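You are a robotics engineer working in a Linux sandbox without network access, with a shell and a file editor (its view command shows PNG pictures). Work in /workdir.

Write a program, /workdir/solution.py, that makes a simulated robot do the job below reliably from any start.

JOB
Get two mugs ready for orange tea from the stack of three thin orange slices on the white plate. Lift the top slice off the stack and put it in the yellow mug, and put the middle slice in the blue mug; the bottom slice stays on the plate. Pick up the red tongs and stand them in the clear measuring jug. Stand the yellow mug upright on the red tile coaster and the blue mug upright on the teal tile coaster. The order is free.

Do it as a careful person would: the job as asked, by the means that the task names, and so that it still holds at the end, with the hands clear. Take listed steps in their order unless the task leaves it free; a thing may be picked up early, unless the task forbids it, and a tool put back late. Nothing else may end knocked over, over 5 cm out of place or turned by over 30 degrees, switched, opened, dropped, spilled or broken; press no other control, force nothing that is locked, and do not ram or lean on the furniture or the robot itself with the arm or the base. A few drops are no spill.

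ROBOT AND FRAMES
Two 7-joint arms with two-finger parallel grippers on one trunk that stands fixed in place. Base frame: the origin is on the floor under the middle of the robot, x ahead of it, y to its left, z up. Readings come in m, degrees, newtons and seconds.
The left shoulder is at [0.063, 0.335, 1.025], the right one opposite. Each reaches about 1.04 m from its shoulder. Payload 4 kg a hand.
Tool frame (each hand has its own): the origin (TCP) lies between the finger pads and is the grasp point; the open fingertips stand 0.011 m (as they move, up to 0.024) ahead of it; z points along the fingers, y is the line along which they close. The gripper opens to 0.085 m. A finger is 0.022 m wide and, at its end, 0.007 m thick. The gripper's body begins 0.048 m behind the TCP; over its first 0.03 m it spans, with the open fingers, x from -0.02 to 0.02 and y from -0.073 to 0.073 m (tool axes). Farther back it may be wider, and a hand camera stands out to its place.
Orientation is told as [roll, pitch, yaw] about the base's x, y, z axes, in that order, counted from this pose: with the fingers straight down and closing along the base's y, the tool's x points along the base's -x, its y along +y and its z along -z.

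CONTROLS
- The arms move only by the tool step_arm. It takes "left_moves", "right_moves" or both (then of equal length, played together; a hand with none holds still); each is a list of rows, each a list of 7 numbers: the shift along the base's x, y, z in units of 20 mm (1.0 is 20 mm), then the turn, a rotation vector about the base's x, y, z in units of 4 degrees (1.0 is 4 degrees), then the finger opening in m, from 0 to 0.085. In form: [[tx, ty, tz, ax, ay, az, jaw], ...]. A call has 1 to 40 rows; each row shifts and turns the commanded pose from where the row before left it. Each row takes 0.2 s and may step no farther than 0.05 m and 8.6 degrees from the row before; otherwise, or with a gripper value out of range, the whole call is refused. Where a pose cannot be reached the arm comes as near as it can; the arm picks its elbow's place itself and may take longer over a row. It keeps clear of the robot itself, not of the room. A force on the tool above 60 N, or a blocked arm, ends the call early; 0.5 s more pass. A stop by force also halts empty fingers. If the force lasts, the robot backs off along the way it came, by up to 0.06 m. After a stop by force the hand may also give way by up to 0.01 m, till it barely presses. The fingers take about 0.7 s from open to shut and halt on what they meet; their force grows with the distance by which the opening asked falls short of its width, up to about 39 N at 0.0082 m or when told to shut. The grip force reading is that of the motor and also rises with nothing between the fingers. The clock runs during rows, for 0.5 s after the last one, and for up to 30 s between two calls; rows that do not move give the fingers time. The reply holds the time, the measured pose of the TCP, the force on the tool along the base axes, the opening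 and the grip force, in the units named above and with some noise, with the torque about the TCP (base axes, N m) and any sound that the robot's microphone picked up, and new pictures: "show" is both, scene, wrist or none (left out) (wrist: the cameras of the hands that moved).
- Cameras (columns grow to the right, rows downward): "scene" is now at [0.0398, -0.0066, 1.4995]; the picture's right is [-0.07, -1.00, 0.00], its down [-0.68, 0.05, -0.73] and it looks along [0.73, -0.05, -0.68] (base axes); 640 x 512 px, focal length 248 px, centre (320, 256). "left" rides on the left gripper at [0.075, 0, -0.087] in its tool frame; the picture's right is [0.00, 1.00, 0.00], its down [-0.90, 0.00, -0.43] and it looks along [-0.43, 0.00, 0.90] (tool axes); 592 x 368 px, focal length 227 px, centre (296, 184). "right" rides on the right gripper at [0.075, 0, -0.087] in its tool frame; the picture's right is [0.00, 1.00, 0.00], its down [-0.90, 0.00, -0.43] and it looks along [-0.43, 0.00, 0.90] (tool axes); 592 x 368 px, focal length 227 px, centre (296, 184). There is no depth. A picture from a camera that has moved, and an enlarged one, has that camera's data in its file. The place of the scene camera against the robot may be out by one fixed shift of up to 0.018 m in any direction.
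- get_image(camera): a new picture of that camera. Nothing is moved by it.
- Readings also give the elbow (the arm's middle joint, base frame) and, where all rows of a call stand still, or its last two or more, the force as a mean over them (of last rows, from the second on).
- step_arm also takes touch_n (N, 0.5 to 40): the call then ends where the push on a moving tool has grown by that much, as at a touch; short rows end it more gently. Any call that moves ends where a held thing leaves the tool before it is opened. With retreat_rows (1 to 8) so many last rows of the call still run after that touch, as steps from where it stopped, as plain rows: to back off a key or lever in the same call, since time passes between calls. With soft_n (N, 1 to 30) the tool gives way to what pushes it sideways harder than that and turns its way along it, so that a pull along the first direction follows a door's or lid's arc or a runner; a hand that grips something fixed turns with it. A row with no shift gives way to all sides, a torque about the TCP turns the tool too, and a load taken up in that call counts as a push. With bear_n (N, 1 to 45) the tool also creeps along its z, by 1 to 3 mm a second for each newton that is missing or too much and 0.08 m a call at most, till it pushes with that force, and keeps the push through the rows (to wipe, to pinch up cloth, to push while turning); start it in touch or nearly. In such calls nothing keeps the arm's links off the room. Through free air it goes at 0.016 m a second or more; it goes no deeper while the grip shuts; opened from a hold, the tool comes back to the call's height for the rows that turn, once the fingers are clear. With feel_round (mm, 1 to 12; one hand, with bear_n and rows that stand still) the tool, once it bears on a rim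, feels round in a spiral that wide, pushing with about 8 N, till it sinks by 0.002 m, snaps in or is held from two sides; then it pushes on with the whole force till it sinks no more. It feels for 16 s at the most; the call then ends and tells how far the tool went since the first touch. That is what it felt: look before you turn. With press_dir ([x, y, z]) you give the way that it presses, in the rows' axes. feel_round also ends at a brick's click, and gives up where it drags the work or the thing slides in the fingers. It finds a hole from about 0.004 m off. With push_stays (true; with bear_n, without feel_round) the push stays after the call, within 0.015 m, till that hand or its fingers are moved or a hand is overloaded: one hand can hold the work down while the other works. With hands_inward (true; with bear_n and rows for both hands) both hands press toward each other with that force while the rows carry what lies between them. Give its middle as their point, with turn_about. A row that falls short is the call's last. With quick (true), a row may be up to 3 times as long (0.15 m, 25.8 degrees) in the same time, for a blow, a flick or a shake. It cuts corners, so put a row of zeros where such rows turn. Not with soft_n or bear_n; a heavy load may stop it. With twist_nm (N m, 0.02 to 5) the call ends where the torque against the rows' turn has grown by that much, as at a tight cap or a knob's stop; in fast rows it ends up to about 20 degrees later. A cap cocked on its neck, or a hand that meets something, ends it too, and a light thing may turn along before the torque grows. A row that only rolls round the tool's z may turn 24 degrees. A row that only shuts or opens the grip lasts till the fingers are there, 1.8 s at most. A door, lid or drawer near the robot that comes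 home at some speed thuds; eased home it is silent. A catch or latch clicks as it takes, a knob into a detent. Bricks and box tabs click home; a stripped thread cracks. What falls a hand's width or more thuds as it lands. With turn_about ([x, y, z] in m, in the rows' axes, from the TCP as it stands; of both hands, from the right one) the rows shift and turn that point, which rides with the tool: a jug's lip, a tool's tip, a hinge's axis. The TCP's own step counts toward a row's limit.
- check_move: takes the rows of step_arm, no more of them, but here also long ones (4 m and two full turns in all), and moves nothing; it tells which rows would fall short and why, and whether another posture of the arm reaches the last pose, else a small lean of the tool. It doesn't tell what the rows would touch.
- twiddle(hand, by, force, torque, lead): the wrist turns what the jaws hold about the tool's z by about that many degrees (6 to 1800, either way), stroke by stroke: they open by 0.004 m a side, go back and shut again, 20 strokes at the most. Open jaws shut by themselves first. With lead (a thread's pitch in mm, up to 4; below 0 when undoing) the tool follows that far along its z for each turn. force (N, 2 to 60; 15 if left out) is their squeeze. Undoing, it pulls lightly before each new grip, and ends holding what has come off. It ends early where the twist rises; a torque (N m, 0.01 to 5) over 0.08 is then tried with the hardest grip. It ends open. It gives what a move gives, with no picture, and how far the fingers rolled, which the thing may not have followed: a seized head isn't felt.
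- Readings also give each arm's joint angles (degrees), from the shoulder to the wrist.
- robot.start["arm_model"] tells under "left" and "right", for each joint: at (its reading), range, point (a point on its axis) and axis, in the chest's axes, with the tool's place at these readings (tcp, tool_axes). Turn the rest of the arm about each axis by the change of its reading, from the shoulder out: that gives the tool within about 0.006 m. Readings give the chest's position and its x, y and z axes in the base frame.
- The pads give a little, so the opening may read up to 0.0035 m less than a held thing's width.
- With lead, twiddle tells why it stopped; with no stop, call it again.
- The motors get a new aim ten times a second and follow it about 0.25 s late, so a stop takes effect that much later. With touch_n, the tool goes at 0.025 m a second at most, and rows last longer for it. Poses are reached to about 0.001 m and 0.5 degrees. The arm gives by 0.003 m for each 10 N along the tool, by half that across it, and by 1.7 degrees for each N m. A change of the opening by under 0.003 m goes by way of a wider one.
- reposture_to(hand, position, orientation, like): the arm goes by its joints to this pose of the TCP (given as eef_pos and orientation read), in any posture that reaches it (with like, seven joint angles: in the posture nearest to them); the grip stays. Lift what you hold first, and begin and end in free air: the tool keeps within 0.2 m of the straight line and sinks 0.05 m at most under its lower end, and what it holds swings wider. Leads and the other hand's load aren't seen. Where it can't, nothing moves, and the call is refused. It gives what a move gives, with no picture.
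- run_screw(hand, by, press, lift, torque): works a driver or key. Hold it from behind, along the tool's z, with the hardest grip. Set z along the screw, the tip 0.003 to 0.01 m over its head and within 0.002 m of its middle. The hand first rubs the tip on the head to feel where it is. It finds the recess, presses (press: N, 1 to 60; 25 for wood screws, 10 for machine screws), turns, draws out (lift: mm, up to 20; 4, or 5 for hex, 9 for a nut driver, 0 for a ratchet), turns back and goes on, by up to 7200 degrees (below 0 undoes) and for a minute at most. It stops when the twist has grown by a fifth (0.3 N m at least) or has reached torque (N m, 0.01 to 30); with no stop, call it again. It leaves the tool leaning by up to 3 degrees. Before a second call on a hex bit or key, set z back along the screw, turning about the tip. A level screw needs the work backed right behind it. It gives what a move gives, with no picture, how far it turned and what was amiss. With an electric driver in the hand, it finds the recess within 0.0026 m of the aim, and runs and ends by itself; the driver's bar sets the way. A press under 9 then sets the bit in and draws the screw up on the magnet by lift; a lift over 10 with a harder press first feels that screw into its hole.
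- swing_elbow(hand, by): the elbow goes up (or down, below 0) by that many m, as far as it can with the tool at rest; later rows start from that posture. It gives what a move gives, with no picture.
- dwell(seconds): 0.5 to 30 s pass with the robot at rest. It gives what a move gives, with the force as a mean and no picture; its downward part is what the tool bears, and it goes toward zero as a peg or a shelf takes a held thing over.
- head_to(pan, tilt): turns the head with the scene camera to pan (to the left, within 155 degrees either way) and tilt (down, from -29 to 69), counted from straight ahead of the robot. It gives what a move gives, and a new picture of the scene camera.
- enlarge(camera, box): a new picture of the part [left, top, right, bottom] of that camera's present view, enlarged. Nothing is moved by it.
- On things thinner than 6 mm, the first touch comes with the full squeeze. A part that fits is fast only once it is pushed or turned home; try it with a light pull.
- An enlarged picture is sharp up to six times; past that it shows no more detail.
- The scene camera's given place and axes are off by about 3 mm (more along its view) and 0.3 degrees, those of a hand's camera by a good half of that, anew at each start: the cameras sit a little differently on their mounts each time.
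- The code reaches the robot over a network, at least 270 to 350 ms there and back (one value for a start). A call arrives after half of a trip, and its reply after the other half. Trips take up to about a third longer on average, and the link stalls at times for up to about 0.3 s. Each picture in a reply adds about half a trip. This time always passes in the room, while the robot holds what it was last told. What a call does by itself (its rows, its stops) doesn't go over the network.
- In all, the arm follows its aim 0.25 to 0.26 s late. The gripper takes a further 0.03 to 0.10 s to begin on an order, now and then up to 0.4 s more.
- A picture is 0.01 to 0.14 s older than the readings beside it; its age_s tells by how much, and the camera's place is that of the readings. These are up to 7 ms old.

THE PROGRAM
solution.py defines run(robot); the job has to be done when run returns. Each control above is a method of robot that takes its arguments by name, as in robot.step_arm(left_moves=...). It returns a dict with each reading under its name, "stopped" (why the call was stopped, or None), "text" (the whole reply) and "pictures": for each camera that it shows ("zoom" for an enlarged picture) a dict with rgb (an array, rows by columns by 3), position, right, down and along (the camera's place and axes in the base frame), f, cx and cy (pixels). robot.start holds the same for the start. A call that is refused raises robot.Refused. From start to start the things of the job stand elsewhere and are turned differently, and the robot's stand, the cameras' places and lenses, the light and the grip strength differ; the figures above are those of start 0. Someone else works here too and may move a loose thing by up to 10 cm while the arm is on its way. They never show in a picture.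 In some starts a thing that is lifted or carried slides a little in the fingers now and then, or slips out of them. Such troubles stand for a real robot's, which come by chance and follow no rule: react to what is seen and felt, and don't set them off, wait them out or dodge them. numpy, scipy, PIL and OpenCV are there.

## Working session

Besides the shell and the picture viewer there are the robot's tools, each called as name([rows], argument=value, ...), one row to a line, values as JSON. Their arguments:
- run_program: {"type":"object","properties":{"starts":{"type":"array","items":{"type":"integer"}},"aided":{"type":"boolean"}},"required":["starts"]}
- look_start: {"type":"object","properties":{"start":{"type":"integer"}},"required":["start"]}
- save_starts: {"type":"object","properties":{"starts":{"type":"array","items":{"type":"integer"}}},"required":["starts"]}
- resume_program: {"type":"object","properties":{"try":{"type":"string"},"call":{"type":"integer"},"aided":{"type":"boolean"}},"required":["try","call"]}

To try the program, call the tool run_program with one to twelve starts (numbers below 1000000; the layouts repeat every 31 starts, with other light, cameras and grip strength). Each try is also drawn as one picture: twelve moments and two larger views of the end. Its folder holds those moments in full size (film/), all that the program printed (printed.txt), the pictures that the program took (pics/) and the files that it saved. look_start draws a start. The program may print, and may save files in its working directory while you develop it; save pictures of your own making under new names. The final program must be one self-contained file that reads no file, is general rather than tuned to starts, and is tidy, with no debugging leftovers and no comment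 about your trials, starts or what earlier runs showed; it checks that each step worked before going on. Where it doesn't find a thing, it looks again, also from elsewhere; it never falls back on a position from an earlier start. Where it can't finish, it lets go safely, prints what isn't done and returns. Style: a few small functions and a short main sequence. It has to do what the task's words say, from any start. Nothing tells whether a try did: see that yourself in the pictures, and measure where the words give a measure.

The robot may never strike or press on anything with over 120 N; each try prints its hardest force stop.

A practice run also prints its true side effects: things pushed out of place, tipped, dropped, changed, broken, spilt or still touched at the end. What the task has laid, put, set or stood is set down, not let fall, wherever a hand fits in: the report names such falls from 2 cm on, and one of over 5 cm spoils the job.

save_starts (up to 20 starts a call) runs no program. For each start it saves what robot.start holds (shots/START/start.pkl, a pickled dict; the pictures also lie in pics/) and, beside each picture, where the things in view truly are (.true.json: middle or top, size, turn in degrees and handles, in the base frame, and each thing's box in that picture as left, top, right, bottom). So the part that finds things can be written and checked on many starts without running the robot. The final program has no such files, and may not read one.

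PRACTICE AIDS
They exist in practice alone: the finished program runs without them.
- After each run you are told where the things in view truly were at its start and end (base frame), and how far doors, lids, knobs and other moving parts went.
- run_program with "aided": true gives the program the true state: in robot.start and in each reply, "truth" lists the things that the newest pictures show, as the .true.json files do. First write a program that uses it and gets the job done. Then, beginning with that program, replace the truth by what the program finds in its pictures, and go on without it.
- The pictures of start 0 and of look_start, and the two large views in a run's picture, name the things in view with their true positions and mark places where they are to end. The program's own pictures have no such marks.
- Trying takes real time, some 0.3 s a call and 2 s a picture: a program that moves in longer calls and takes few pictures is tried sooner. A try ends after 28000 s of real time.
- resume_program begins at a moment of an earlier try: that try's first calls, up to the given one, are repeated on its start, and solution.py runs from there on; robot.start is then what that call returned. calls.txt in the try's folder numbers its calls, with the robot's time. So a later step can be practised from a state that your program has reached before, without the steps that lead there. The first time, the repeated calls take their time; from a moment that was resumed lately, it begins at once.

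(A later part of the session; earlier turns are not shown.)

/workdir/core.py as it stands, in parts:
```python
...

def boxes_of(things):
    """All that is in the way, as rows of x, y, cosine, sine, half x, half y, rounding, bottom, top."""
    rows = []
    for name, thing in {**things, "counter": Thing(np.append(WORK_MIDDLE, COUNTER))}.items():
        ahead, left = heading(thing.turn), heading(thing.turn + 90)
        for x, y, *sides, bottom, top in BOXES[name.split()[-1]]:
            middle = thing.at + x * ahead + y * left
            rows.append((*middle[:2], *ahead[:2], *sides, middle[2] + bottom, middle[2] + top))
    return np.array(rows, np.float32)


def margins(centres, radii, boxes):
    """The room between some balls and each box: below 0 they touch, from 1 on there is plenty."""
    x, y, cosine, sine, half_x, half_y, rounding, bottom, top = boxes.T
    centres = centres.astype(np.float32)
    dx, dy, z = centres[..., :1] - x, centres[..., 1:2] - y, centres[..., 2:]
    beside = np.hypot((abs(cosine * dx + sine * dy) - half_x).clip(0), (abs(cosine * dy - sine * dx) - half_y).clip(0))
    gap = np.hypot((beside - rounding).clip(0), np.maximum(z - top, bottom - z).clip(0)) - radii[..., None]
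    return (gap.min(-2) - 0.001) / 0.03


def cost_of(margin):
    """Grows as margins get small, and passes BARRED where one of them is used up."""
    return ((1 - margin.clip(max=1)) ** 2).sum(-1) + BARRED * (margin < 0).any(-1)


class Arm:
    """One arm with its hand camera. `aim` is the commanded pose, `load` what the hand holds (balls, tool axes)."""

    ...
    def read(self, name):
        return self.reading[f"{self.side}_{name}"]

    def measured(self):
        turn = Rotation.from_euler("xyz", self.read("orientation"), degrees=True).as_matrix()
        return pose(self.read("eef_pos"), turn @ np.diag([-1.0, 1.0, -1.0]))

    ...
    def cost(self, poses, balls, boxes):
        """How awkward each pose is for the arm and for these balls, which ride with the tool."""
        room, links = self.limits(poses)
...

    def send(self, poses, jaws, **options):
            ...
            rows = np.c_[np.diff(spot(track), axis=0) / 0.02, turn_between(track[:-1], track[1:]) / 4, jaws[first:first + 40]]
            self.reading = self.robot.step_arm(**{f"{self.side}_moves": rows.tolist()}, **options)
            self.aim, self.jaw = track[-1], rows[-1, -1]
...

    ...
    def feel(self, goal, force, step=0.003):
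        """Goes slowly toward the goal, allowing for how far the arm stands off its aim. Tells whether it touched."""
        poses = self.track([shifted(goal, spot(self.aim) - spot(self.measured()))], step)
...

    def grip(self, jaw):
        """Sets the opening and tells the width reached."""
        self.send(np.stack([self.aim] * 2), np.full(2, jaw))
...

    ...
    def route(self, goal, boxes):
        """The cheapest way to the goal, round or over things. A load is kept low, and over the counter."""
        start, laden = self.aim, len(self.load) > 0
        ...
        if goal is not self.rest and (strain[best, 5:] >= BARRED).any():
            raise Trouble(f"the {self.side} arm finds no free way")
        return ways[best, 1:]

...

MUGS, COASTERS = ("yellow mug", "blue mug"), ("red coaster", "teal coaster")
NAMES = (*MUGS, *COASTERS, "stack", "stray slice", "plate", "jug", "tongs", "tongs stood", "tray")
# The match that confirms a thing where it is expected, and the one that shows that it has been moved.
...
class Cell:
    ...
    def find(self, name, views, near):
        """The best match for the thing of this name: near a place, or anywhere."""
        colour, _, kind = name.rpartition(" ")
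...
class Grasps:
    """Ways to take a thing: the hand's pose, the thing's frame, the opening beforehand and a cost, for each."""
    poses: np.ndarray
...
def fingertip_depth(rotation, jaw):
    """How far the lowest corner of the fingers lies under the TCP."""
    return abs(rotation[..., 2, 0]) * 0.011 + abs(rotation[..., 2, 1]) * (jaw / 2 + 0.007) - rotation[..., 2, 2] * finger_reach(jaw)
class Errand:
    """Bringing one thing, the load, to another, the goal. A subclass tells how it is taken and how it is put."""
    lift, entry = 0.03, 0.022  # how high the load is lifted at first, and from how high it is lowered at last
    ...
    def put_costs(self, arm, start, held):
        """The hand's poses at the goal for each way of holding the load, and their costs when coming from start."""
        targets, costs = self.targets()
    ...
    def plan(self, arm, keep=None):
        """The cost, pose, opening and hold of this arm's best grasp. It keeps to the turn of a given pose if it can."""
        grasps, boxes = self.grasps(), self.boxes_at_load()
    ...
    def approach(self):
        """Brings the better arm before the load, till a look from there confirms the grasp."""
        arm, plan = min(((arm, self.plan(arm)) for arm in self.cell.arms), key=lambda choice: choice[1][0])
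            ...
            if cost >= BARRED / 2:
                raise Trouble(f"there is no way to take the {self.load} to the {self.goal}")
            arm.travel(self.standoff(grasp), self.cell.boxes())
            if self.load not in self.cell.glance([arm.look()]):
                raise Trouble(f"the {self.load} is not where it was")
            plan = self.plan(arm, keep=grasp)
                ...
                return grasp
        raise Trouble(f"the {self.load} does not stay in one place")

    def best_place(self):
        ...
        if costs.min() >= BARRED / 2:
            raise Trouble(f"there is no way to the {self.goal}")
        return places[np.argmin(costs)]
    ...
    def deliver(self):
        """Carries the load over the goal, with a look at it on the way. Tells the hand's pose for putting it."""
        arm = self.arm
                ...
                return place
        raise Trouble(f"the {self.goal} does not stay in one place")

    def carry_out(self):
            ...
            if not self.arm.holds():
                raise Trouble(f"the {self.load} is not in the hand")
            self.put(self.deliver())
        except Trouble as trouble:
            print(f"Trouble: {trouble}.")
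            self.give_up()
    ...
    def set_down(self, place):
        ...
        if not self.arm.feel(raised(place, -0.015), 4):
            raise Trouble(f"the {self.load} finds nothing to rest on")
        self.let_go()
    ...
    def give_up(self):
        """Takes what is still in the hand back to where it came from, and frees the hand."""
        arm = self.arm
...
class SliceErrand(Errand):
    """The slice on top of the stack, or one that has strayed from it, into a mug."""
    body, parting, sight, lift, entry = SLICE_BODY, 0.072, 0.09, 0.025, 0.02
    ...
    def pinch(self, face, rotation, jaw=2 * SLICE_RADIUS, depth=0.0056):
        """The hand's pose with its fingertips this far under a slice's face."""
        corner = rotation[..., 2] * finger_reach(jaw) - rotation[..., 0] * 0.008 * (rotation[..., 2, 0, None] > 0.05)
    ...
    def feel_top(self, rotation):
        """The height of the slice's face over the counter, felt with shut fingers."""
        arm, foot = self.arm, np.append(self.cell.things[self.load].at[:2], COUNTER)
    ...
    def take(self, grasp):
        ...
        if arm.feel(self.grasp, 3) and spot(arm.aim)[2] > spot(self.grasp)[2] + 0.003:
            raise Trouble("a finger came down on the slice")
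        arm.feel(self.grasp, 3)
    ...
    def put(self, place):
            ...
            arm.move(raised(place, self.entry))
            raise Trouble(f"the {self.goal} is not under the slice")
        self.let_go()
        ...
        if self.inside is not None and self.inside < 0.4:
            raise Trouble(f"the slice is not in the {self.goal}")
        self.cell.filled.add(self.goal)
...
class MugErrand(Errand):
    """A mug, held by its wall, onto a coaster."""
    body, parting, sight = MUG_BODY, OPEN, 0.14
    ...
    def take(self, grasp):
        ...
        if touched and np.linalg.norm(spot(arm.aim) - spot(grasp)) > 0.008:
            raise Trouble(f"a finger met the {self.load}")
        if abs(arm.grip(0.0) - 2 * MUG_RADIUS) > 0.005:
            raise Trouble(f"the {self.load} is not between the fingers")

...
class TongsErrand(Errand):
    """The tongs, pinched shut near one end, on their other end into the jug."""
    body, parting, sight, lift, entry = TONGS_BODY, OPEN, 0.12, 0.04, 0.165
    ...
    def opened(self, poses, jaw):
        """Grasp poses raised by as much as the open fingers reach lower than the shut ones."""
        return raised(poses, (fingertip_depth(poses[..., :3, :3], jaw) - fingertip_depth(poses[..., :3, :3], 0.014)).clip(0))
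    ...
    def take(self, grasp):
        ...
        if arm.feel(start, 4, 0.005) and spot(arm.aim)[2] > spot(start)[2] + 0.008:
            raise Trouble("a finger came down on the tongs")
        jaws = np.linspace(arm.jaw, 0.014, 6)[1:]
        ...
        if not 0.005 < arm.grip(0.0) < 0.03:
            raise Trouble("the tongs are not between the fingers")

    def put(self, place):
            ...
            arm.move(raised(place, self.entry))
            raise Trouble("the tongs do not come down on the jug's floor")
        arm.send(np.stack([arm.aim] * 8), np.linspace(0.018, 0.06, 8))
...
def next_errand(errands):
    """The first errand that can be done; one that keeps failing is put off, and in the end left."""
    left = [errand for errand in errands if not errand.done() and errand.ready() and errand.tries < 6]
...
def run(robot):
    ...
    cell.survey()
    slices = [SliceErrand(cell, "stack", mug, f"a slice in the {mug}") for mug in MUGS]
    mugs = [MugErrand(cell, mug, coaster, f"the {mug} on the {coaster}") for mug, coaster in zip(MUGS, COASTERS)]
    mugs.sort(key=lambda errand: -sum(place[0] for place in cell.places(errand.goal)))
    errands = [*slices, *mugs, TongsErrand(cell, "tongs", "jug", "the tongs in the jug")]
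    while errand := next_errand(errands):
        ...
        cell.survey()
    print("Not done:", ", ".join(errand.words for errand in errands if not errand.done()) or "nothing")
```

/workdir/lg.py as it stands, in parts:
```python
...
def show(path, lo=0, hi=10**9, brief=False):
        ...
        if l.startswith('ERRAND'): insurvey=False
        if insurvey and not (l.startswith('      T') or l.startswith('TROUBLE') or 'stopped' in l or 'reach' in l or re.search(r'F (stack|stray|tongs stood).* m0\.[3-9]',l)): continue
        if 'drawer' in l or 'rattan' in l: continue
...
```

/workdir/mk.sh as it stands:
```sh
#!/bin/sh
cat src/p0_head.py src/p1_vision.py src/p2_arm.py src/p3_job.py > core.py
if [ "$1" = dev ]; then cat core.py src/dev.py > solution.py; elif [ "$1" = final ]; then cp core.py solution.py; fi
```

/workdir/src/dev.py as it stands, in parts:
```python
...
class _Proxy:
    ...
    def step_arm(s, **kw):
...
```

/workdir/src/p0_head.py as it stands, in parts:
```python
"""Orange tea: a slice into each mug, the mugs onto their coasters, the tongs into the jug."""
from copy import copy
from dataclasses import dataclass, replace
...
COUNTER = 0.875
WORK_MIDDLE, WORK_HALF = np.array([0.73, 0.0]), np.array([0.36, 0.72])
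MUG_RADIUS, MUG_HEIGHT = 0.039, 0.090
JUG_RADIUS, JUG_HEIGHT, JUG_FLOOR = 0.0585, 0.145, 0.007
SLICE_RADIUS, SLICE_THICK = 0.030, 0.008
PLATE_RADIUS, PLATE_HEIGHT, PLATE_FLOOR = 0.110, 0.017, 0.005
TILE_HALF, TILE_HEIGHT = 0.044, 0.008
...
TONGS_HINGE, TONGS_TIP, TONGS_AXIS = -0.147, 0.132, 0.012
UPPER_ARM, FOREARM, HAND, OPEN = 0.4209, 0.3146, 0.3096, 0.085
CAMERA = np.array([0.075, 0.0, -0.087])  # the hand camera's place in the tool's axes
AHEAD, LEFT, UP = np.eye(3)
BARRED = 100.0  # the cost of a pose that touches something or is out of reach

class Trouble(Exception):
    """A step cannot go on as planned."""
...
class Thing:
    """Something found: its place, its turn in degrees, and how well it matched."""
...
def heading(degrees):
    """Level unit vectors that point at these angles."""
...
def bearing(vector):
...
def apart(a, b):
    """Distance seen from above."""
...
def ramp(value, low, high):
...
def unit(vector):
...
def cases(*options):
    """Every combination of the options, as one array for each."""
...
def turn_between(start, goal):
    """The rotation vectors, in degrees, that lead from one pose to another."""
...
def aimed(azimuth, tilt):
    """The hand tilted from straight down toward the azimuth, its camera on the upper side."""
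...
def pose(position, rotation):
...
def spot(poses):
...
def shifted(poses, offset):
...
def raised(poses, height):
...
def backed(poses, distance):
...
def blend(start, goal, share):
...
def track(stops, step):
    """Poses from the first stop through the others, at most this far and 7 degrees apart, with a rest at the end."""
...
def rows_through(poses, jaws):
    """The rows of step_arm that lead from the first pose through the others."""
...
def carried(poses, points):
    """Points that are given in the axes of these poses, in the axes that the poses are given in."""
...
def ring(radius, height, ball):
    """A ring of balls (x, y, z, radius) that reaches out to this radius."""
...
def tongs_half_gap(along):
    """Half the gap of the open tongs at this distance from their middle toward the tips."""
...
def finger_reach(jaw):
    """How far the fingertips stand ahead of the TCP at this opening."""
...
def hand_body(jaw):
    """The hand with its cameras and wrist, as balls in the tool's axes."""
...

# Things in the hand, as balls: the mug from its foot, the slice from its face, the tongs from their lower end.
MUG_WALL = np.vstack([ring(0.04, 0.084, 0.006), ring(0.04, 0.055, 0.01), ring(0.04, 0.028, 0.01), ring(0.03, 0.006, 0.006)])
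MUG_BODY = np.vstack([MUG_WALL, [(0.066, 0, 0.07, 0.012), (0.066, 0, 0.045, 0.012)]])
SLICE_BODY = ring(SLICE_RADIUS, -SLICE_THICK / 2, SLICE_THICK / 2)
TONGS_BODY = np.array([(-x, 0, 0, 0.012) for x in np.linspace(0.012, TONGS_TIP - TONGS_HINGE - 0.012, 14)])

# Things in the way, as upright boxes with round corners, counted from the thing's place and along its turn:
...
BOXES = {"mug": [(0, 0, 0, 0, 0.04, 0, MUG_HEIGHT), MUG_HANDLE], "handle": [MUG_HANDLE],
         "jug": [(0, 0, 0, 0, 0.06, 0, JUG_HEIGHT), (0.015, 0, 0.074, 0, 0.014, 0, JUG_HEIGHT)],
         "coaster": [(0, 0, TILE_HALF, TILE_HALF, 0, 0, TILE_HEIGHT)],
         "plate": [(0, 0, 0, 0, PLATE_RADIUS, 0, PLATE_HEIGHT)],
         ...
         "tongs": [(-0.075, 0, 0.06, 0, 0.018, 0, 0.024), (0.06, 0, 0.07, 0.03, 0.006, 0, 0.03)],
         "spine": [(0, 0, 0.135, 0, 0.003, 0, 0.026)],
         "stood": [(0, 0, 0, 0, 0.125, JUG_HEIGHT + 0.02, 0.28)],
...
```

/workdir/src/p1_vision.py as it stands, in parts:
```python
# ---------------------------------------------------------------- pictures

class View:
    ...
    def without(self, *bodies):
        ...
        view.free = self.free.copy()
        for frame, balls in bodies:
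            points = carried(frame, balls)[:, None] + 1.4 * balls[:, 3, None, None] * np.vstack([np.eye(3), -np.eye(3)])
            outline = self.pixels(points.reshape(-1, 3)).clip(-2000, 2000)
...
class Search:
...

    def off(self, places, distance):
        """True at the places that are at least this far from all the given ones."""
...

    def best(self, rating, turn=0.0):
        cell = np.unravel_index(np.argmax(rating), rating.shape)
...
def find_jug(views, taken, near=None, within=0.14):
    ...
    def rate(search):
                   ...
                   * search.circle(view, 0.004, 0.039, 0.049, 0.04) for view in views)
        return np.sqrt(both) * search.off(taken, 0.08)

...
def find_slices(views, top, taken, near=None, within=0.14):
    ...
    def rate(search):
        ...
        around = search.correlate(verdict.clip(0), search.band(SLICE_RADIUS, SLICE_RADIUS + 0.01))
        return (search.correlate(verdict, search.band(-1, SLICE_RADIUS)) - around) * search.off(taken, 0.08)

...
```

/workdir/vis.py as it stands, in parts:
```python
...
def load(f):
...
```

```bash
cd /workdir && python3 - <<'E'
def sub(p,a,b):
    s=open(p).read(); assert s.count(a)==1,(p,a,s.count(a)); open(p,'w').write(s.replace(a,b))
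p='src/p0_head.py'
s=open(p).read()
s+='''
def boxes_of(things):
    """The things' boxes, as rows of x, y, cosine, sine, half x, half y, rounding, bottom, top."""
    rows = []
    for name, thing in things.items():
        ahead, left = heading(thing.turn), heading(thing.turn + 90)
        for x, y, *sides, bottom, top in BOXES[name.split()[-1]]:
            middle = thing.at + x * ahead + y * left
            rows.append((*middle[:2], *ahead[:2], *sides, middle[2] + bottom, middle[2] + top))
    return np.array(rows, np.float32).reshape(-1, 9)


def gaps(points, boxes):
    """The distance of each point from each box."""
    x, y, cosine, sine, half_x, half_y, rounding, bottom, top = boxes.T
    points = points.astype(np.float32)
    dx, dy, z = points[..., :1] - x, points[..., 1:2] - y, points[..., 2:]
    beside = np.hypot((abs(cosine * dx + sine * dy) - half_x).clip(0), (abs(cosine * dy - sine * dx) - half_y).clip(0))
    return np.hypot((beside - rounding).clip(0), np.maximum(z - top, bottom - z).clip(0))


'''
open(p,'w').write(s)
sub(p,'''SLICE_BODY = ring(SLICE_RADIUS, -SLICE_THICK / 2, SLICE_THICK / 2)
''','''SLICE_BODY = ring(SLICE_RADIUS, -SLICE_THICK / 2, SLICE_THICK / 2)
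STACK_BODY = np.vstack([ring(SLICE_RADIUS + 0.002, PLATE_FLOOR + count * SLICE_THICK, 0.002) for count in (0, 3)])
''')
sub(p,"# Things in the hand, as balls: the mug from its foot, the slice from its face, the tongs from their lower end.","# Things as balls: the mug and the stack from the counter, the slice from its face, the tongs from their lower end.")
p='src/p1_vision.py'
s=open(p).read()
i,j=s.index('    def off(self'),s.index('    def best(self')
s=s[:i]+'''    def off(self, boxes, distance):
        """True at the places that are at least this far from all the boxes."""
        x, y = (m + np.arange(np.rint(2 * h / self.step) + 1) * self.step - h
                for m, h in zip(self.middle, np.broadcast_to(self.half, 2)))
        return (gaps(np.stack(np.broadcast_arrays(x[:, None], y, COUNTER), -1), boxes) >= distance).all(-1)

'''+s[j:]
s=s.replace("np.sqrt(both) * search.off(taken, 0.08)","np.sqrt(both) * search.off(taken, 0.035)").replace("around) * search.off(taken, 0.08)","around) * search.off(taken, 0.06)")
open(p,'w').write(s)
E
cat > src/p2_arm.py <<'E'
# ---------------------------------------------------------------- the arms

REST, REST_JOINTS = pose((0.35, 0.6, 1.25), aimed(40, 20)), [-40, 0, 0, 75, 0, 88, 0]  # of the left arm
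MIRROR = np.diag([1.0, -1.0, 1.0, 1.0])


def margins(centres, radii, boxes):
    """The room between some balls and each box: below 0 they touch, from 1 on there is plenty."""
    return ((gaps(centres, boxes) - radii[..., None]).min(-2) - 0.001) / 0.03


def cost_of(margin):
    """Grows as margins get small, and passes BARRED where one of them is used up."""
    return ((1 - margin.clip(max=1)) ** 2).sum(-1) + BARRED * (margin < 0).any(-1)


class Arm:
    """One arm with its hand camera. `aim` is the commanded pose, `load` what the hand holds (balls, tool axes)."""
    DOWN = np.diag([-1.0, 1.0, -1.0])  # the tool's axes at which its orientation reads zero

    def __init__(self, robot, side):
        self.robot, self.side, self.reading = robot, side, robot.start
        self.shoulder = np.array([0.063, 0.335 if side == "left" else -0.335, 1.025])
        self.rest = REST if side == "left" else MIRROR @ REST @ MIRROR
        self.aim, self.jaw, self.load = self.measured(), OPEN, np.zeros((0, 4))
        self.cast = self.camera = None

    def read(self, name):
        return self.reading[f"{self.side}_{name}"]

    def measured(self):
        turn = Rotation.from_euler("xyz", self.read("orientation"), degrees=True).as_matrix()
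        return pose(self.read("eef_pos"), turn @ self.DOWN)

    def limits(self, poses):
        """Margins to the limits of reach and wrist, and points along the arm with its elbow up."""
        fingers = poses[..., :3, 2]
        wrist = spot(poses) - HAND * fingers
        reach = np.linalg.norm(wrist - self.shoulder, axis=-1, keepdims=True)
        outward = unit(wrist - self.shoulder)
        hinge = unit(np.cross(UP, outward))
        along = ((UPPER_ARM ** 2 - FOREARM ** 2 + reach ** 2) / (2 * reach)).clip(max=UPPER_ARM)
        elbow = self.shoulder + along * outward + np.sqrt(UPPER_ARM ** 2 - along ** 2) * np.cross(outward, hinge)
        forearm = unit(wrist - elbow)
        bend_axis = unit(np.cross(forearm, fingers))

        def angle(start, end, axis):
            return np.degrees(np.arctan2((np.cross(start, end) * axis).sum(-1), (start * end).sum(-1)))
        bend, roll = angle(forearm, fingers, bend_axis), angle(bend_axis, -poses[..., :3, 1], fingers)
        twist = (angle(hinge, bend_axis, forearm) + roll + 180) % 360 - 180
        twist = np.maximum(abs(twist), abs(roll) * (bend > 35))
        room = [(0.718 - reach[..., 0]) / 0.04, (apart(wrist, self.shoulder) - 0.1) / 0.08,
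                (reach[..., 0] - 0.3) / 0.05, (113 - bend) / 15, (150 - twist) / 70]
        links = [wrist, (2 * wrist + elbow) / 3, (wrist + 2 * elbow) / 3, elbow, (2 * elbow + self.shoulder) / 3]
        return np.stack(room, -1), np.stack(links, -2)

    def cost(self, poses, balls, boxes):
        """How awkward each pose is for the arm and for these balls, which ride with the tool."""
        room, links = self.limits(poses)
        clear = np.minimum(margins(carried(poses, balls), balls[..., 3], boxes), margins(links, np.full(5, 0.06), boxes))
        return cost_of(np.concatenate([room, clear], -1))

    def send(self, poses, jaws=None, **options):
        """Steps through the poses, one a row. Tells whether the arm was stopped or fell short."""
        rows = rows_through(np.concatenate([self.aim[None], poses]), self.jaw if jaws is None else jaws)
        self.aim, self.jaw = poses[-1], rows[-1, -1]
        for first in range(0, len(rows), 40):
            self.reading = self.robot.step_arm(**{f"{self.side}_moves": rows[first:first + 40].tolist()}, **options)
            if self.reading["stopped"] or "out of reach" in self.reading["text"]:
                self.aim = self.measured()
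                return True
        return False

    def move(self, *goals, step=0.015):
        if self.send(track([self.aim, *goals], step)[1:]):
            raise Trouble(f"the {self.side} arm fell short or was stopped: {self.reading['stopped']}")

    def feel(self, goal, force, step=0.003):
        """Goes slowly toward the goal, allowing for how far the arm stands off its aim. Tells whether it touched."""
        goal = shifted(goal, spot(self.aim) - spot(self.measured()))
        return self.send(track([self.aim, goal], step)[1:], touch_n=force)

    def grip(self, jaw):
        """Sets the opening and tells the width reached."""
        self.send(np.stack([self.aim] * 2), jaw)
        return self.read("width")

    def holds(self):
        return len(self.load) > 0 and self.read("width") > self.jaw + 0.001

    def route(self, goal, boxes):
        """The cheapest way to the goal, round or over things. A load is kept low, and over the counter."""
        start, laden = self.aim, len(self.load) > 0
        level, pull = cases(np.arange(0.95, 1.36, 0.05), (0.0, 0.06, 0.14))
        over = [raised(pulled, (level - spot(pulled)[:, 2]).clip(0))
                for pulled in (backed(end, pull * (spot(end)[2] < level)) for end in (start, goal))]
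        share, *aside = cases((0.0, 0.3), *[(-0.18, -0.11, -0.05, 0, 0.05, 0.11, 0.18)] * 2)
        across = heading(bearing(spot(goal) - spot(start)) + 90)
        round_ = [shifted(blend(start, goal, s), a[:, None] * across) for s, a in zip((share, 1 - share), aside)]
        ways = np.stack(np.broadcast_arrays(start, *map(np.concatenate, zip(over, round_)), goal), 1)
        poses = blend(ways[:, :-1, None], ways[:, 1:, None], np.linspace(0, 1, 11)[1:]).reshape(len(ways), -1, 4, 4)
        lengths = np.linalg.norm(np.diff(spot(ways), axis=1), axis=-1)
        strain = self.cost(poses, np.vstack([hand_body(self.jaw), self.load]), boxes)
        cost = (strain * np.repeat(lengths + 0.02, 10, 1)).sum(1) + lengths.sum(1)
        if laden:
            cost += 5 * spot(poses)[..., 2].max(1) + 30 * (abs(spot(poses)[..., 0] - WORK_MIDDLE[0]).max(1) - 0.28).clip(0)
        best = np.argmin(cost)
        if goal is not self.rest and (strain[best, 5:] >= BARRED).any():
            raise Trouble(f"the {self.side} arm finds no free way")
        return ways[best, 1:]

    def travel(self, goal, boxes):
        self.move(*self.route(goal, boxes), step=0.022 if len(self.load) else 0.04)

    def raise_elbow(self):
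        with suppress(self.robot.Refused):
            self.reading = self.robot.swing_elbow(hand=self.side, by=0.2)

    def unwind(self):
        """Goes by the joints to the pose and posture of rest."""
        orientation = Rotation.from_matrix(self.rest[:3, :3] @ self.DOWN).as_euler("xyz", degrees=True)
        self.reading = self.robot.reposture_to(hand=self.side, position=spot(self.rest).tolist(),
                                               orientation=orientation.tolist(), like=REST_JOINTS)
        self.aim = self.rest

    def view(self, reading):
        """The hand camera's view in this reading. The first one also measures the camera's place and colour cast."""
        self.reading = reading
        picture, tool = reading["pictures"][self.side], self.measured()
        if self.camera is None:
            first = View(picture, self.jaw)
            self.cast, self.camera = first.cast, camera_shift([first], [tool])
        return View(picture, self.jaw, tool[:3, :3] @ self.camera, self.cast)

    def look(self):
        if self.send(self.aim[None], show="wrist"):
            raise Trouble(f"the {self.side} arm was stopped: {self.reading['stopped']}")
        return self.view(self.reading).without((self.measured(), self.load))


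E
sed -i 's/^from copy import copy/from contextlib import suppress\nfrom copy import copy/' src/p0_head.py
python3 - <<'E'
def sub(p,a,b):
    s=open(p).read(); assert s.count(a)==1,(p,a,s.count(a)); open(p,'w').write(s.replace(a,b))
sub('/workdir/src/p1_vision.py','''        for frame, balls in bodies:
''','''        for frame, balls in (body for body in bodies if len(body[1])):
''')
E
cat > src/p3_job.py <<'E'
# ---------------------------------------------------------------- what is known of the counter

MUGS, COASTERS = ("yellow mug", "blue mug"), ("red coaster", "teal coaster")
NAMES = ("tray", *MUGS, *COASTERS, "stack", "stray slice", "plate", "jug", "tongs")
# The match that confirms a thing where it is expected, and the one that tells anew where it is.
ENOUGH = {"tray": (0.3, 0.4), "mug": (0.3, 0.45), "coaster": (0.2, 0.55), "stack": (0.3, 0.45), "slice": (0.1, 0.15),
          "plate": (0.25, 0.42), "jug": (0.2, 0.32), "tongs": (0.5, 0.72), "stood": (0.5, 0.5)}
# Where the left hand looks from (x, y, z, tilt), and the right one opposite; the second round is for doubtful cases.
ROUNDS = (((0.35, 0.24, 1.25, 27), (0.64, 0.22, 1.22, 38)), ((0.42, 0.46, 1.25, 25), (0.5, 0.14, 1.27, 20)))


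class Cell:
    """The two arms, the things as they were last seen, and the mugs that have their slice."""

    def __init__(self, robot):
        self.robot, self.arms = robot, [Arm(robot, side) for side in ("left", "right")]
        self.things, self.filled = {}, set()

    def known(self, *names):
        return {name: self.things[name] for name in names if name in self.things}

    def places(self, *names):
        return [thing.at for thing in self.known(*names).values()]

    def boxes(self, *without, **added):
        things = {name: thing for name, thing in self.things.items() if name not in without}
        return boxes_of({**things, **added, "counter": Thing(np.append(WORK_MIDDLE, COUNTER))})

    def stack_top(self):
        return PLATE_FLOOR + SLICE_THICK * (3 - len(self.filled))

    def find(self, name, views, near):
        """The best match for the thing of this name: near a place, or anywhere."""
        colour, _, kind = name.rpartition(" ")
        if kind == "mug":
            mug = find_mug(views, colour, near)
            on_tile = any(apart(mug.at, tile) < 0.05 for tile in self.places(*COASTERS))
            return find_mug(views, colour, mug.at, 0.025, TILE_HEIGHT) if on_tile else mug
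        views, tray = [view.beside_mugs(self.places(*MUGS)) for view in views], boxes_of(self.known("tray"))
        if kind == "coaster":
            return find_coaster(views, colour, near)
        if kind == "stack":
            unmoved = near is not None and find_slices(views, self.stack_top(), tray, near, 0.012)
            return unmoved if unmoved and unmoved.match > 0.55 else find_slices(views, self.stack_top(), tray, near)
        if kind == "slice":
            stack = [(pose(np.append(at[:2], COUNTER), np.eye(3)), STACK_BODY) for at in self.places("stack")]
            return find_slices([view.without(*stack) for view in views], 0.02, tray, near)
        if kind == "jug":
            return find_jug(views, boxes_of(self.known("tray", "plate", *MUGS, *COASTERS)), near)
        return {"plate": find_plate, "tongs": find_tongs, "tray": find_tray}[kind](views, near)

    def notice(self, name, found):
        """Takes in a sighting. Tells whether it shows the thing."""
        confirming, telling = ENOUGH[name.split()[-1]]
        if found.match > telling:
            self.things[name] = found
        return name in self.things and found.match > confirming and apart(found.at, self.things[name].at) < 0.02

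    def tour(self, stations):
        """Takes the hands, as mirror images, from rest to these stations and back. Gives their views."""
        stops, views = [REST, *(pose(station[:3], aimed(0, station[3])) for station in stations), REST], []
        for start, goal in zip(stops, stops[1:]):
            poses = track([start, goal, goal], 0.04)[[*range(len(track([start, goal], 0.04))), -1]]
            reading = self.robot.step_arm(left_moves=rows_through(poses, OPEN).tolist(),
                                          right_moves=rows_through(MIRROR @ poses @ MIRROR, OPEN).tolist(),
                                          show="none" if goal is REST else "wrist")
            if goal is not REST:
                views += [arm.view(reading) for arm in self.arms]
        return views

    def survey(self, thorough=False):
        """Finds all things afresh from above, and from further places if asked or if one is missing."""
        for arm in self.arms:
            arm.unwind()
        views, missing = self.tour(ROUNDS[0]), NAMES
        if not thorough:
            missing = self.recognise(views)
        if set(missing) - {"stray slice"}:
            missing = self.recognise(views + self.tour(ROUNDS[1]))
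        for name in missing:
            self.things.pop(name, None)

    def recognise(self, views):
        """Looks for each thing where it was, then anywhere. Tells which are missing."""
        missing = [name for name in NAMES
                   if not any(self.notice(name, self.find(name, views, near)) for near in (*self.places(name), None))]
        self.things.pop("tongs stood", None)
        if "jug" not in missing and ("tongs" in missing or self.things["tongs"].match < 0.85):
            if self.notice("tongs stood", find_stood_tongs(views, self.things["jug"])):
                self.things.pop("tongs", None)
                return set(missing) - {"tongs"}
        return missing

    def glance(self, view, skip=None):
        """Corrects the places of the things that this one view shows. Tells which they are."""
        seen = set()
        for name, known in self.known(*NAMES[1:]).items():
            if name != skip and view.sample(np.ones_like(view.free), known.at[None])[0]:
                found = self.find(name, [view], known.at)
                if self.notice(name, found if name == "tongs" else replace(found, turn=known.turn)):
                    seen.add(name)
        return seen


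# ---------------------------------------------------------------- the errands

@dataclass
class Grasps:
    """Ways to take a thing: the hand's pose, the thing's frame, the opening beforehand and a cost, for each."""
    poses: np.ndarray
    frames: np.ndarray
    jaws: np.ndarray
    costs: np.ndarray


def fingertip_depth(rotation, jaw):
    """How far the lowest corner of the fingers lies under the TCP."""
    return abs(rotation[..., 2, 0]) * 0.011 + abs(rotation[..., 2, 1]) * (jaw / 2 + 0.007) - rotation[..., 2, 2] * finger_reach(jaw)


class Errand:
    """Bringing one thing, the load, to another, the goal. A subclass tells how it is taken and how it is put."""

    def __init__(self, cell, load, goal, words):
        self.cell, self.load, self.goal, self.words = cell, load, goal, words
        self.tries, self.chance = 0, np.random.default_rng(0)

    def ready(self):
        return self.load in self.cell.things and self.goal in self.cell.things

    def standoff(self, poses):
        return backed(poses, 0.075)

    def retreat(self, poses):
        return self.standoff(poses)

    def opened(self, poses, jaw):
        return poses

    def put_costs(self, arm, start, held):
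        """The hand's poses at the goal for each way of holding the load, and their costs when coming from start."""
        targets, costs = self.targets()
        boxes = self.boxes_at_goal()
        places = targets @ np.linalg.inv(held)[..., None, :, :]
        costs = costs + cost_of(margins(carried(raised(targets, self.entry), self.body), self.body[:, 3], boxes))
        for poses, share in ((places, 1), (raised(places, self.entry), 0.5), (self.retreat(places), 0.5)):
            costs = costs + share * arm.cost(poses, hand_body(self.parting), boxes)
        start = start[..., None, :, :]
        wrist_midway = arm.limits(blend(start, places, 0.5))[0][..., -1:]
        return places, costs + cost_of(wrist_midway) + np.linalg.norm(turn_between(start, places), axis=-1) / 200

    def plan(self, arm, keep=None):
        """The cost, pose, opening and hold of this arm's best grasp. It keeps to the turn of a given pose if it can."""
        grasps, boxes = self.grasps(), self.boxes_at_load()
        hands = np.array([hand_body(jaw) for jaw in grasps.jaws])[:, None]
        poses = [self.opened(grasps.poses, grasps.jaws), raised(grasps.poses, self.lift), self.standoff(grasps.poses)]
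        costs = grasps.costs + arm.cost(np.stack(poses, 1), hands, boxes) @ (1, 0.5, 0.5)
        if keep is None:
            costs += 0.3 * (self.tries - 1) * self.chance.random(len(costs))
        else:
            costs += np.linalg.norm(turn_between(keep, grasps.poses), axis=-1).clip(max=10) / 10
        few = np.argsort(costs)[:50]
        held = np.linalg.inv(grasps.poses[few]) @ grasps.frames[few]
        costs = costs[few] + self.put_costs(arm, grasps.poses[few], held)[1].min(1)
        best = np.argmin(costs)
        return costs[best], grasps.poses[few[best]], grasps.jaws[few[best]], held[best]

    def approach(self):
        """Brings the better arm before the load, till a look from there confirms the grasp."""
        self.arm, plan = min(((arm, self.plan(arm)) for arm in self.cell.arms), key=lambda choice: choice[1][0])
        for _ in range(4):
            cost, grasp, self.arm.jaw, _ = plan
            if cost >= BARRED / 2:
                raise Trouble(f"there is no way to take the {self.load} to the {self.goal}")
            self.arm.travel(self.standoff(grasp), self.cell.boxes())
            self.arm.raise_elbow()
            self.view = self.arm.look()
            if self.load not in self.cell.glance(self.view):
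                raise Trouble(f"the {self.load} is not where it was")
            plan = cost, self.grasp, _, self.held = self.plan(self.arm, keep=grasp)
            if cost < BARRED / 2 and apart(spot(self.grasp), spot(grasp)) < 0.012 and np.linalg.norm(turn_between(grasp, self.grasp)) < 5:
                return
        raise Trouble(f"the {self.load} does not stay in one place")

    def best_place(self):
        places, costs = self.put_costs(self.arm, self.arm.aim, self.held)
        if costs.min() >= BARRED / 2:
            raise Trouble(f"there is no way to the {self.goal}")
        return places[np.argmin(costs)]

    def boxes_on_the_way(self):
        return self.cell.boxes(self.load)

    def deliver(self):
        """Carries the load over the goal, with a look at it on the way. Tells the hand's pose for putting it."""
        arm = self.arm
        for _ in range(4):
            place, before = self.best_place(), self.cell.things[self.goal]
            way = track([arm.aim, *arm.route(raised(place, self.entry), self.boxes_on_the_way())], 0.022)
            far = np.flatnonzero(apart(spot(way), spot(place)) > self.sight)
            if len(far):
                arm.move(*way[:far[-1] + 1], step=0.023)
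            self.cell.glance(arm.look(), skip=self.load)
            if apart(self.cell.things[self.goal].at, before.at) < 0.02:
                place = self.best_place()
                arm.travel(raised(place, self.entry), self.boxes_on_the_way())
                return place
        raise Trouble(f"the {self.goal} does not stay in one place")

    def carry_out(self):
        """Makes one try. Tells whether all of its steps went well."""
        self.tries += 1
        try:
            self.approach()
            self.take()
            self.arm.load = np.c_[carried(self.held, self.body), self.body[:, 3]]
            self.arm.move(raised(self.arm.aim, self.lift), step=0.008)
            if not self.arm.holds():
                raise Trouble(f"the {self.load} is not in the hand")
            self.put(self.deliver())
            return True
        except Trouble as trouble:
            print(f"Trouble: {trouble}.")
            with suppress(Trouble):
                self.give_up()
            return False
        finally:
            self.arm.jaw, self.arm.load = OPEN, self.arm.load[:0]
            with suppress(Trouble):
                self.arm.travel(self.arm.rest, self.cell.boxes())

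    def let_go(self):
        self.arm.grip(self.parting)
        self.arm.load = self.arm.load[:0]
        self.arm.move(self.retreat(self.arm.aim), step=0.01)

    def give_up(self):
        """Takes what is still in the hand back to where it came from, and frees the hand."""
        arm = self.arm
        if arm.holds():
            with suppress(Trouble):
                arm.travel(raised(self.grasp, self.lift), self.boxes_on_the_way())
            arm.feel(raised(arm.aim, spot(self.grasp)[2] - spot(arm.aim)[2] - 0.01), 3)
        if len(arm.load) or spot(arm.aim)[2] < COUNTER + MUG_HEIGHT:
            self.let_go()


class SliceErrand(Errand):
    """The slice on top of the stack, or one that has strayed from it, into a mug."""
    body, parting, sight, lift, entry = SLICE_BODY, 0.08, 0.09, 0.025, 0.02
    PINCH_DEPTH, lifted = 0.0062, False

    def done(self):
        return self.goal in self.cell.filled

    def ready(self):
        self.load = "stray slice" if "stray slice" in self.cell.things else "stack"
        return super().ready() and self.cell.filled >= set(MUGS[:MUGS.index(self.goal)])

    def standoff(self, poses):
        """Higher up, with the camera where the fingers were."""
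        return shifted(poses, 0.075 * UP - (poses[..., :3, :3] @ CAMERA) * (1, 1, 0))

    def pinch(self, face, rotation, jaw=2 * SLICE_RADIUS, depth=PINCH_DEPTH):
        """The hand's pose with its fingertips this far under a slice's face."""
        corner = rotation[..., 2] * finger_reach(jaw) - rotation[..., 0] * 0.008 * (rotation[..., 2, 0, None] > 0.05)
        return pose(face - corner * (1, 1, 0) + (fingertip_depth(rotation, jaw) - depth)[..., None] * UP, rotation)

    def grasps(self):
        """A stray slice may lean on the stack or on the plate's rim: the fingers close across that slope."""
        azimuth, tilt = cases(range(-180, 180, 15), (0, 10, 20, 30))
        face, costs = self.cell.things[self.load].at, tilt / 40
        for support, reach, weight in (("stack", 0.075, 6), ("plate", PLATE_RADIUS + 0.04, 1.5)):
            for place in self.cell.places(support):
                if self.load != "stack" and apart(face, place) < reach:
                    costs = costs + weight * np.sin(np.radians(azimuth - bearing(face - place))) ** 2
        return Grasps(self.pinch(face, aimed(azimuth, tilt)), pose(face, turned(UP, azimuth)), np.full(len(tilt), self.parting), costs)

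    def boxes_at_load(self):
        return self.cell.boxes("stack", "stray slice", "plate")

    def boxes_at_goal(self):
        return self.cell.boxes(self.load)

    def boxes_on_the_way(self):
        """A slice is not carried over the jug or the other mug, which it could fall into."""
        others = self.cell.known("jug", *(mug for mug in MUGS if mug != self.goal))
        return self.cell.boxes(self.load, **{f"{name} mouth": thing for name, thing in others.items()})

    def targets(self):
        azimuth, lean = cases(range(-180, 180, 15), (0, 8, 16, 24))
        height = MUG_HEIGHT + SLICE_THICK + 0.005 + SLICE_RADIUS * np.sin(np.radians(lean))
        return pose(self.cell.things[self.goal].at + height[:, None] * UP, turned(UP, azimuth) @ turned(-LEFT, lean)), lean / 60

    def feel_top(self, foot, rotation):
        """The height of the slice's face over the counter, felt with shut fingers."""
        arm, above = self.arm, self.pinch(foot, rotation, 0.0, -0.045)
        arm.jaw = 0.0
        arm.move(raised(above, 0.05), above)
        arm.feel(self.pinch(foot, rotation, 0.0, 0.002), 2.5, step=0.002)
        top = spot(arm.measured())[2] - fingertip_depth(rotation, 0.0) - COUNTER + 0.0005
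        arm.move(raised(arm.aim, 0.008))
        return top

    def take(self):
        arm, rotation, face = self.arm, self.grasp[:3, :3], self.cell.things[self.load].at
        if self.load == "stack":
            points = disc(face, 0.05)
            face = np.average(points, 0, self.view.sample(self.view.tint("orange"), points))
        foot = np.append(face[:2], COUNTER)
        top = self.feel_top(foot, rotation)
        if top < SLICE_THICK / 2 or self.load == "stack" and abs(top - self.cell.stack_top()) > SLICE_THICK / 2:
            raise Trouble(f"the {self.load} is not as high as it should be")
        stacked = any(apart(foot, stack) < 0.027 for stack in self.cell.places("stack"))
        depth = self.PINCH_DEPTH if stacked else top
        self.grasp = self.pinch(foot + top * UP, rotation, depth=depth)
        arm.grip(self.parting)
        arm.feel(raised(self.grasp, 0.003), 2.5, step=0.002) or arm.feel(self.grasp, 2.5, step=0.002)
        if spot(arm.measured())[2] > spot(self.grasp)[2] + depth - 0.003:
            raise Trouble("a finger came down on the slice")
        arm.grip(0.052)
        self.lifted = True

    def put(self, place):
        arm, mug = self.arm, self.cell.things[self.goal]
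        arm.move(place, step=0.008)
        if Search(mug.at, 0.008, 0.001).circle(arm.look(), mug.at[2] - COUNTER + MUG_HEIGHT, 0.0362, 0.0402, 0.12).max() < 0.15:
            arm.move(raised(place, self.entry))
            raise Trouble(f"the {self.goal} is not under the slice")
        self.let_go()
        if not self.look_inside():
            raise Trouble(f"the slice is not in the {self.goal}")

    def look_inside(self):
        """Tells, from above the mug, whether the slice lies in it, and notes it if so."""
        view = self.arm.look()
        ruddiness = np.median(view.sample(view.colour["ruddy"], disc(self.cell.things[self.goal].at + 0.014 * UP, 0.022)))
        if ruddiness > (0.42 if self.goal == "yellow mug" else 0.25):
            self.cell.filled.add(self.goal)
            self.cell.things.pop("stray slice", None)
        return self.done()

    def give_up(self):
        """A slice that was lost on the way may have fallen into its mug."""
        lost = self.lifted and not self.arm.holds()
        super().give_up()
        if lost:
            self.arm.travel(self.retreat(self.best_place()), self.cell.boxes())
            self.look_inside()


class MugErrand(Errand):
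    """A mug, held by its wall, onto a coaster."""
    body, parting, sight, lift, entry = MUG_BODY, OPEN, 0.14, 0.04, 0.032

    def done(self):
        places = self.cell.places(self.load, self.goal)
        return len(places) == 2 and apart(*places) < 0.015

    def grasps(self):
        azimuth, tilt = cases(range(-180, 180, 12), (25, 35, 45, 54, 62))
        mug, lean = self.cell.things[self.load], np.radians(tilt)
        under_rim = (0.039 - MUG_RADIUS * np.sin(lean)) / np.cos(lean)
        poses = pose(mug.at + (MUG_HEIGHT - under_rim)[:, None] * UP, aimed(azimuth, tilt))
        frames = np.broadcast_to(pose(mug.at, turned(UP, mug.turn)), poses.shape)
        return Grasps(poses, frames, np.full(len(tilt), OPEN), abs(tilt - 40) / 60)

    def boxes_at_load(self):
        return self.cell.boxes(self.load, handle=self.cell.things[self.load])

    def boxes_at_goal(self):
        return self.cell.boxes(self.load, self.goal)

    def targets(self):
        return pose(self.cell.things[self.goal].at + TILE_HEIGHT * UP, turned(UP, np.arange(0, 360, 12.0))), 0

    def take(self):
        arm = self.arm
        arm.move(self.standoff(self.grasp))
        touched = arm.feel(backed(self.grasp, 0.04), 4, 0.005) or arm.feel(self.grasp, 4, 0.005)
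        if touched and np.linalg.norm(spot(arm.aim) - spot(self.grasp)) > 0.008:
            raise Trouble(f"a finger met the {self.load}")
        if abs(arm.grip(0.0) - 2 * MUG_RADIUS) > 0.005:
            raise Trouble(f"the {self.load} is not between the fingers")

    def put(self, place):
        if not self.arm.feel(raised(place, -0.015), 4):
            raise Trouble(f"the {self.load} finds nothing to rest on")
        frame = self.arm.aim @ self.held
        self.cell.things[self.load] = Thing(spot(frame), bearing(frame[:3, 0]))
        self.let_go()


class TongsErrand(Errand):
    """The tongs, pinched shut near one end, on their other end into the jug."""
    body, parting, sight, lift, entry = TONGS_BODY, OPEN, 0.12, 0.04, 0.165

    def done(self):
        return "tongs stood" in self.cell.things

    def standoff(self, poses):
        return raised(backed(poses, 0.07), 0.02)

    def retreat(self, poses):
        return backed(poses, 0.13)

    def opened(self, poses, jaw):
        """Grasp poses raised by as much as the open fingers reach lower than the shut ones."""
        return raised(poses, (fingertip_depth(poses[..., :3, :3], jaw) - fingertip_depth(poses[..., :3, :3], 0.014)).clip(0))

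    def grasps(self):
        tongs = self.cell.things[self.load]
        along, pitch, side, flip = cases((-0.09, -0.06, 0.025, 0.055), range(-5, 56, 10), (-1, -0.5, 0, 0.5, 1), (0, 180))
        tips_down, gap = along < 0, 2 * tongs_half_gap(along)
        azimuth, roll = tongs.turn + 180 * ~tips_down, side * np.degrees(np.arcsin(0.013 / (gap + 0.01)))
        rotation = turned(heading(azimuth), roll) @ aimed(azimuth, pitch) @ turned(UP, flip)
        height = fingertip_depth(rotation, 0.014) + 0.004
        pinched, lower_end = (tongs.at + TONGS_AXIS * UP + s[:, None] * heading(tongs.turn)
                              for s in (along, np.where(tips_down, TONGS_TIP, TONGS_HINGE)))
        poses = pose(pinched + rotation[..., 2] * ((height - TONGS_AXIS) / rotation[..., 2, 2])[:, None], rotation)
        frames = pose(lower_end, turned(heading(azimuth), roll) @ turned(UP, azimuth))
        return Grasps(poses, frames, gap + 0.033, 0.8 * abs(side) + abs(pitch - 25) / 60 + 1.0 * ~tips_down)

    def boxes_at_load(self):
        return self.cell.boxes(self.load, spine=self.cell.things[self.load])

    def boxes_at_goal(self):
        return self.cell.boxes(self.load)

    def targets(self):
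        azimuth, lean = cases(range(0, 360, 15), (-17, 17))
        jug = self.cell.things[self.goal]
        feet = jug.at + JUG_FLOOR * UP - 0.01 * np.sign(lean)[:, None] * heading(azimuth)
        toward_spout = ramp(-np.sign(lean) * (heading(azimuth) @ heading(jug.turn)), 0.6, 0.9)
        return pose(feet, turned(UP, azimuth) @ turned(LEFT, 90 + lean)), toward_spout

    def take(self):
        arm, start = self.arm, self.opened(self.grasp, self.arm.jaw)
        arm.move(raised(start, 0.035))
        if arm.feel(start, 4, 0.005) and spot(arm.aim)[2] > spot(start)[2] + 0.008:
            raise Trouble("a finger came down on the tongs")
        jaws = np.linspace(arm.jaw, 0.014, 6)[1:]
        arm.send(shifted(self.opened(np.stack([self.grasp] * 5), jaws), spot(arm.aim) - spot(start)), jaws)
        if not 0.007 < arm.grip(0.0) < 0.03:
            raise Trouble("the tongs are not between the fingers")

    def put(self, place):
        arm = self.arm
        touched = arm.feel(raised(place, -0.02), 3, 0.005)
        if not touched or spot(arm.aim)[2] > spot(place)[2] + 0.035:
            arm.move(raised(place, self.entry))
            raise Trouble("the tongs do not come down on the jug's floor")
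        arm.send(np.stack([arm.aim] * 8), np.linspace(0.018, 0.06, 8))
        self.cell.things["tongs stood"] = self.cell.things[self.goal]
        del self.cell.things[self.load]
        self.let_go()


def next_errand(errands):
    """The first errand that can be done; one that keeps failing is put off, and in the end left."""
    left = [errand for errand in errands if not errand.done() and errand.ready() and errand.tries < 8]
    return min(left, key=lambda errand: errand.tries // 3, default=None)


def run(robot):
    cell = Cell(robot)
    cell.survey()
    slices = [SliceErrand(cell, "stack", mug, f"a slice in the {mug}") for mug in MUGS]
    mugs = [MugErrand(cell, mug, coaster, f"the {mug} on the {coaster}") for mug, coaster in zip(MUGS, COASTERS)]
    mugs.sort(key=lambda errand: -sum(place[0] for place in cell.places(errand.goal)))
    errands = [*slices, *mugs, TongsErrand(cell, "tongs", "jug", "the tongs in the jug")]
    while errand := next_errand(errands):
        cell.survey(thorough=not errand.carry_out())
    print("Not done:", ", ".join(errand.words for errand in errands if not errand.done()) or "nothing")
E
python3 - <<'E'
def sub(p,a,b):
    s=open(p).read(); assert s.count(a)==1,(p,a,s.count(a)); open(p,'w').write(s.replace(a,b))
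sub('/workdir/src/p0_head.py','''         "spine":''','''         "mouth": [(0, 0, 0, 0, 0.03, 0, 0.17)],
         "spine":''')
sub('/workdir/src/p3_job.py','''            poses = track([start, goal, goal], 0.04)[[*range(len(track([start, goal], 0.04))), -1]]
''','''            poses = np.concatenate([track([start, goal], 0.04), goal[None]])
''')
E
```

```text
(no output)
```

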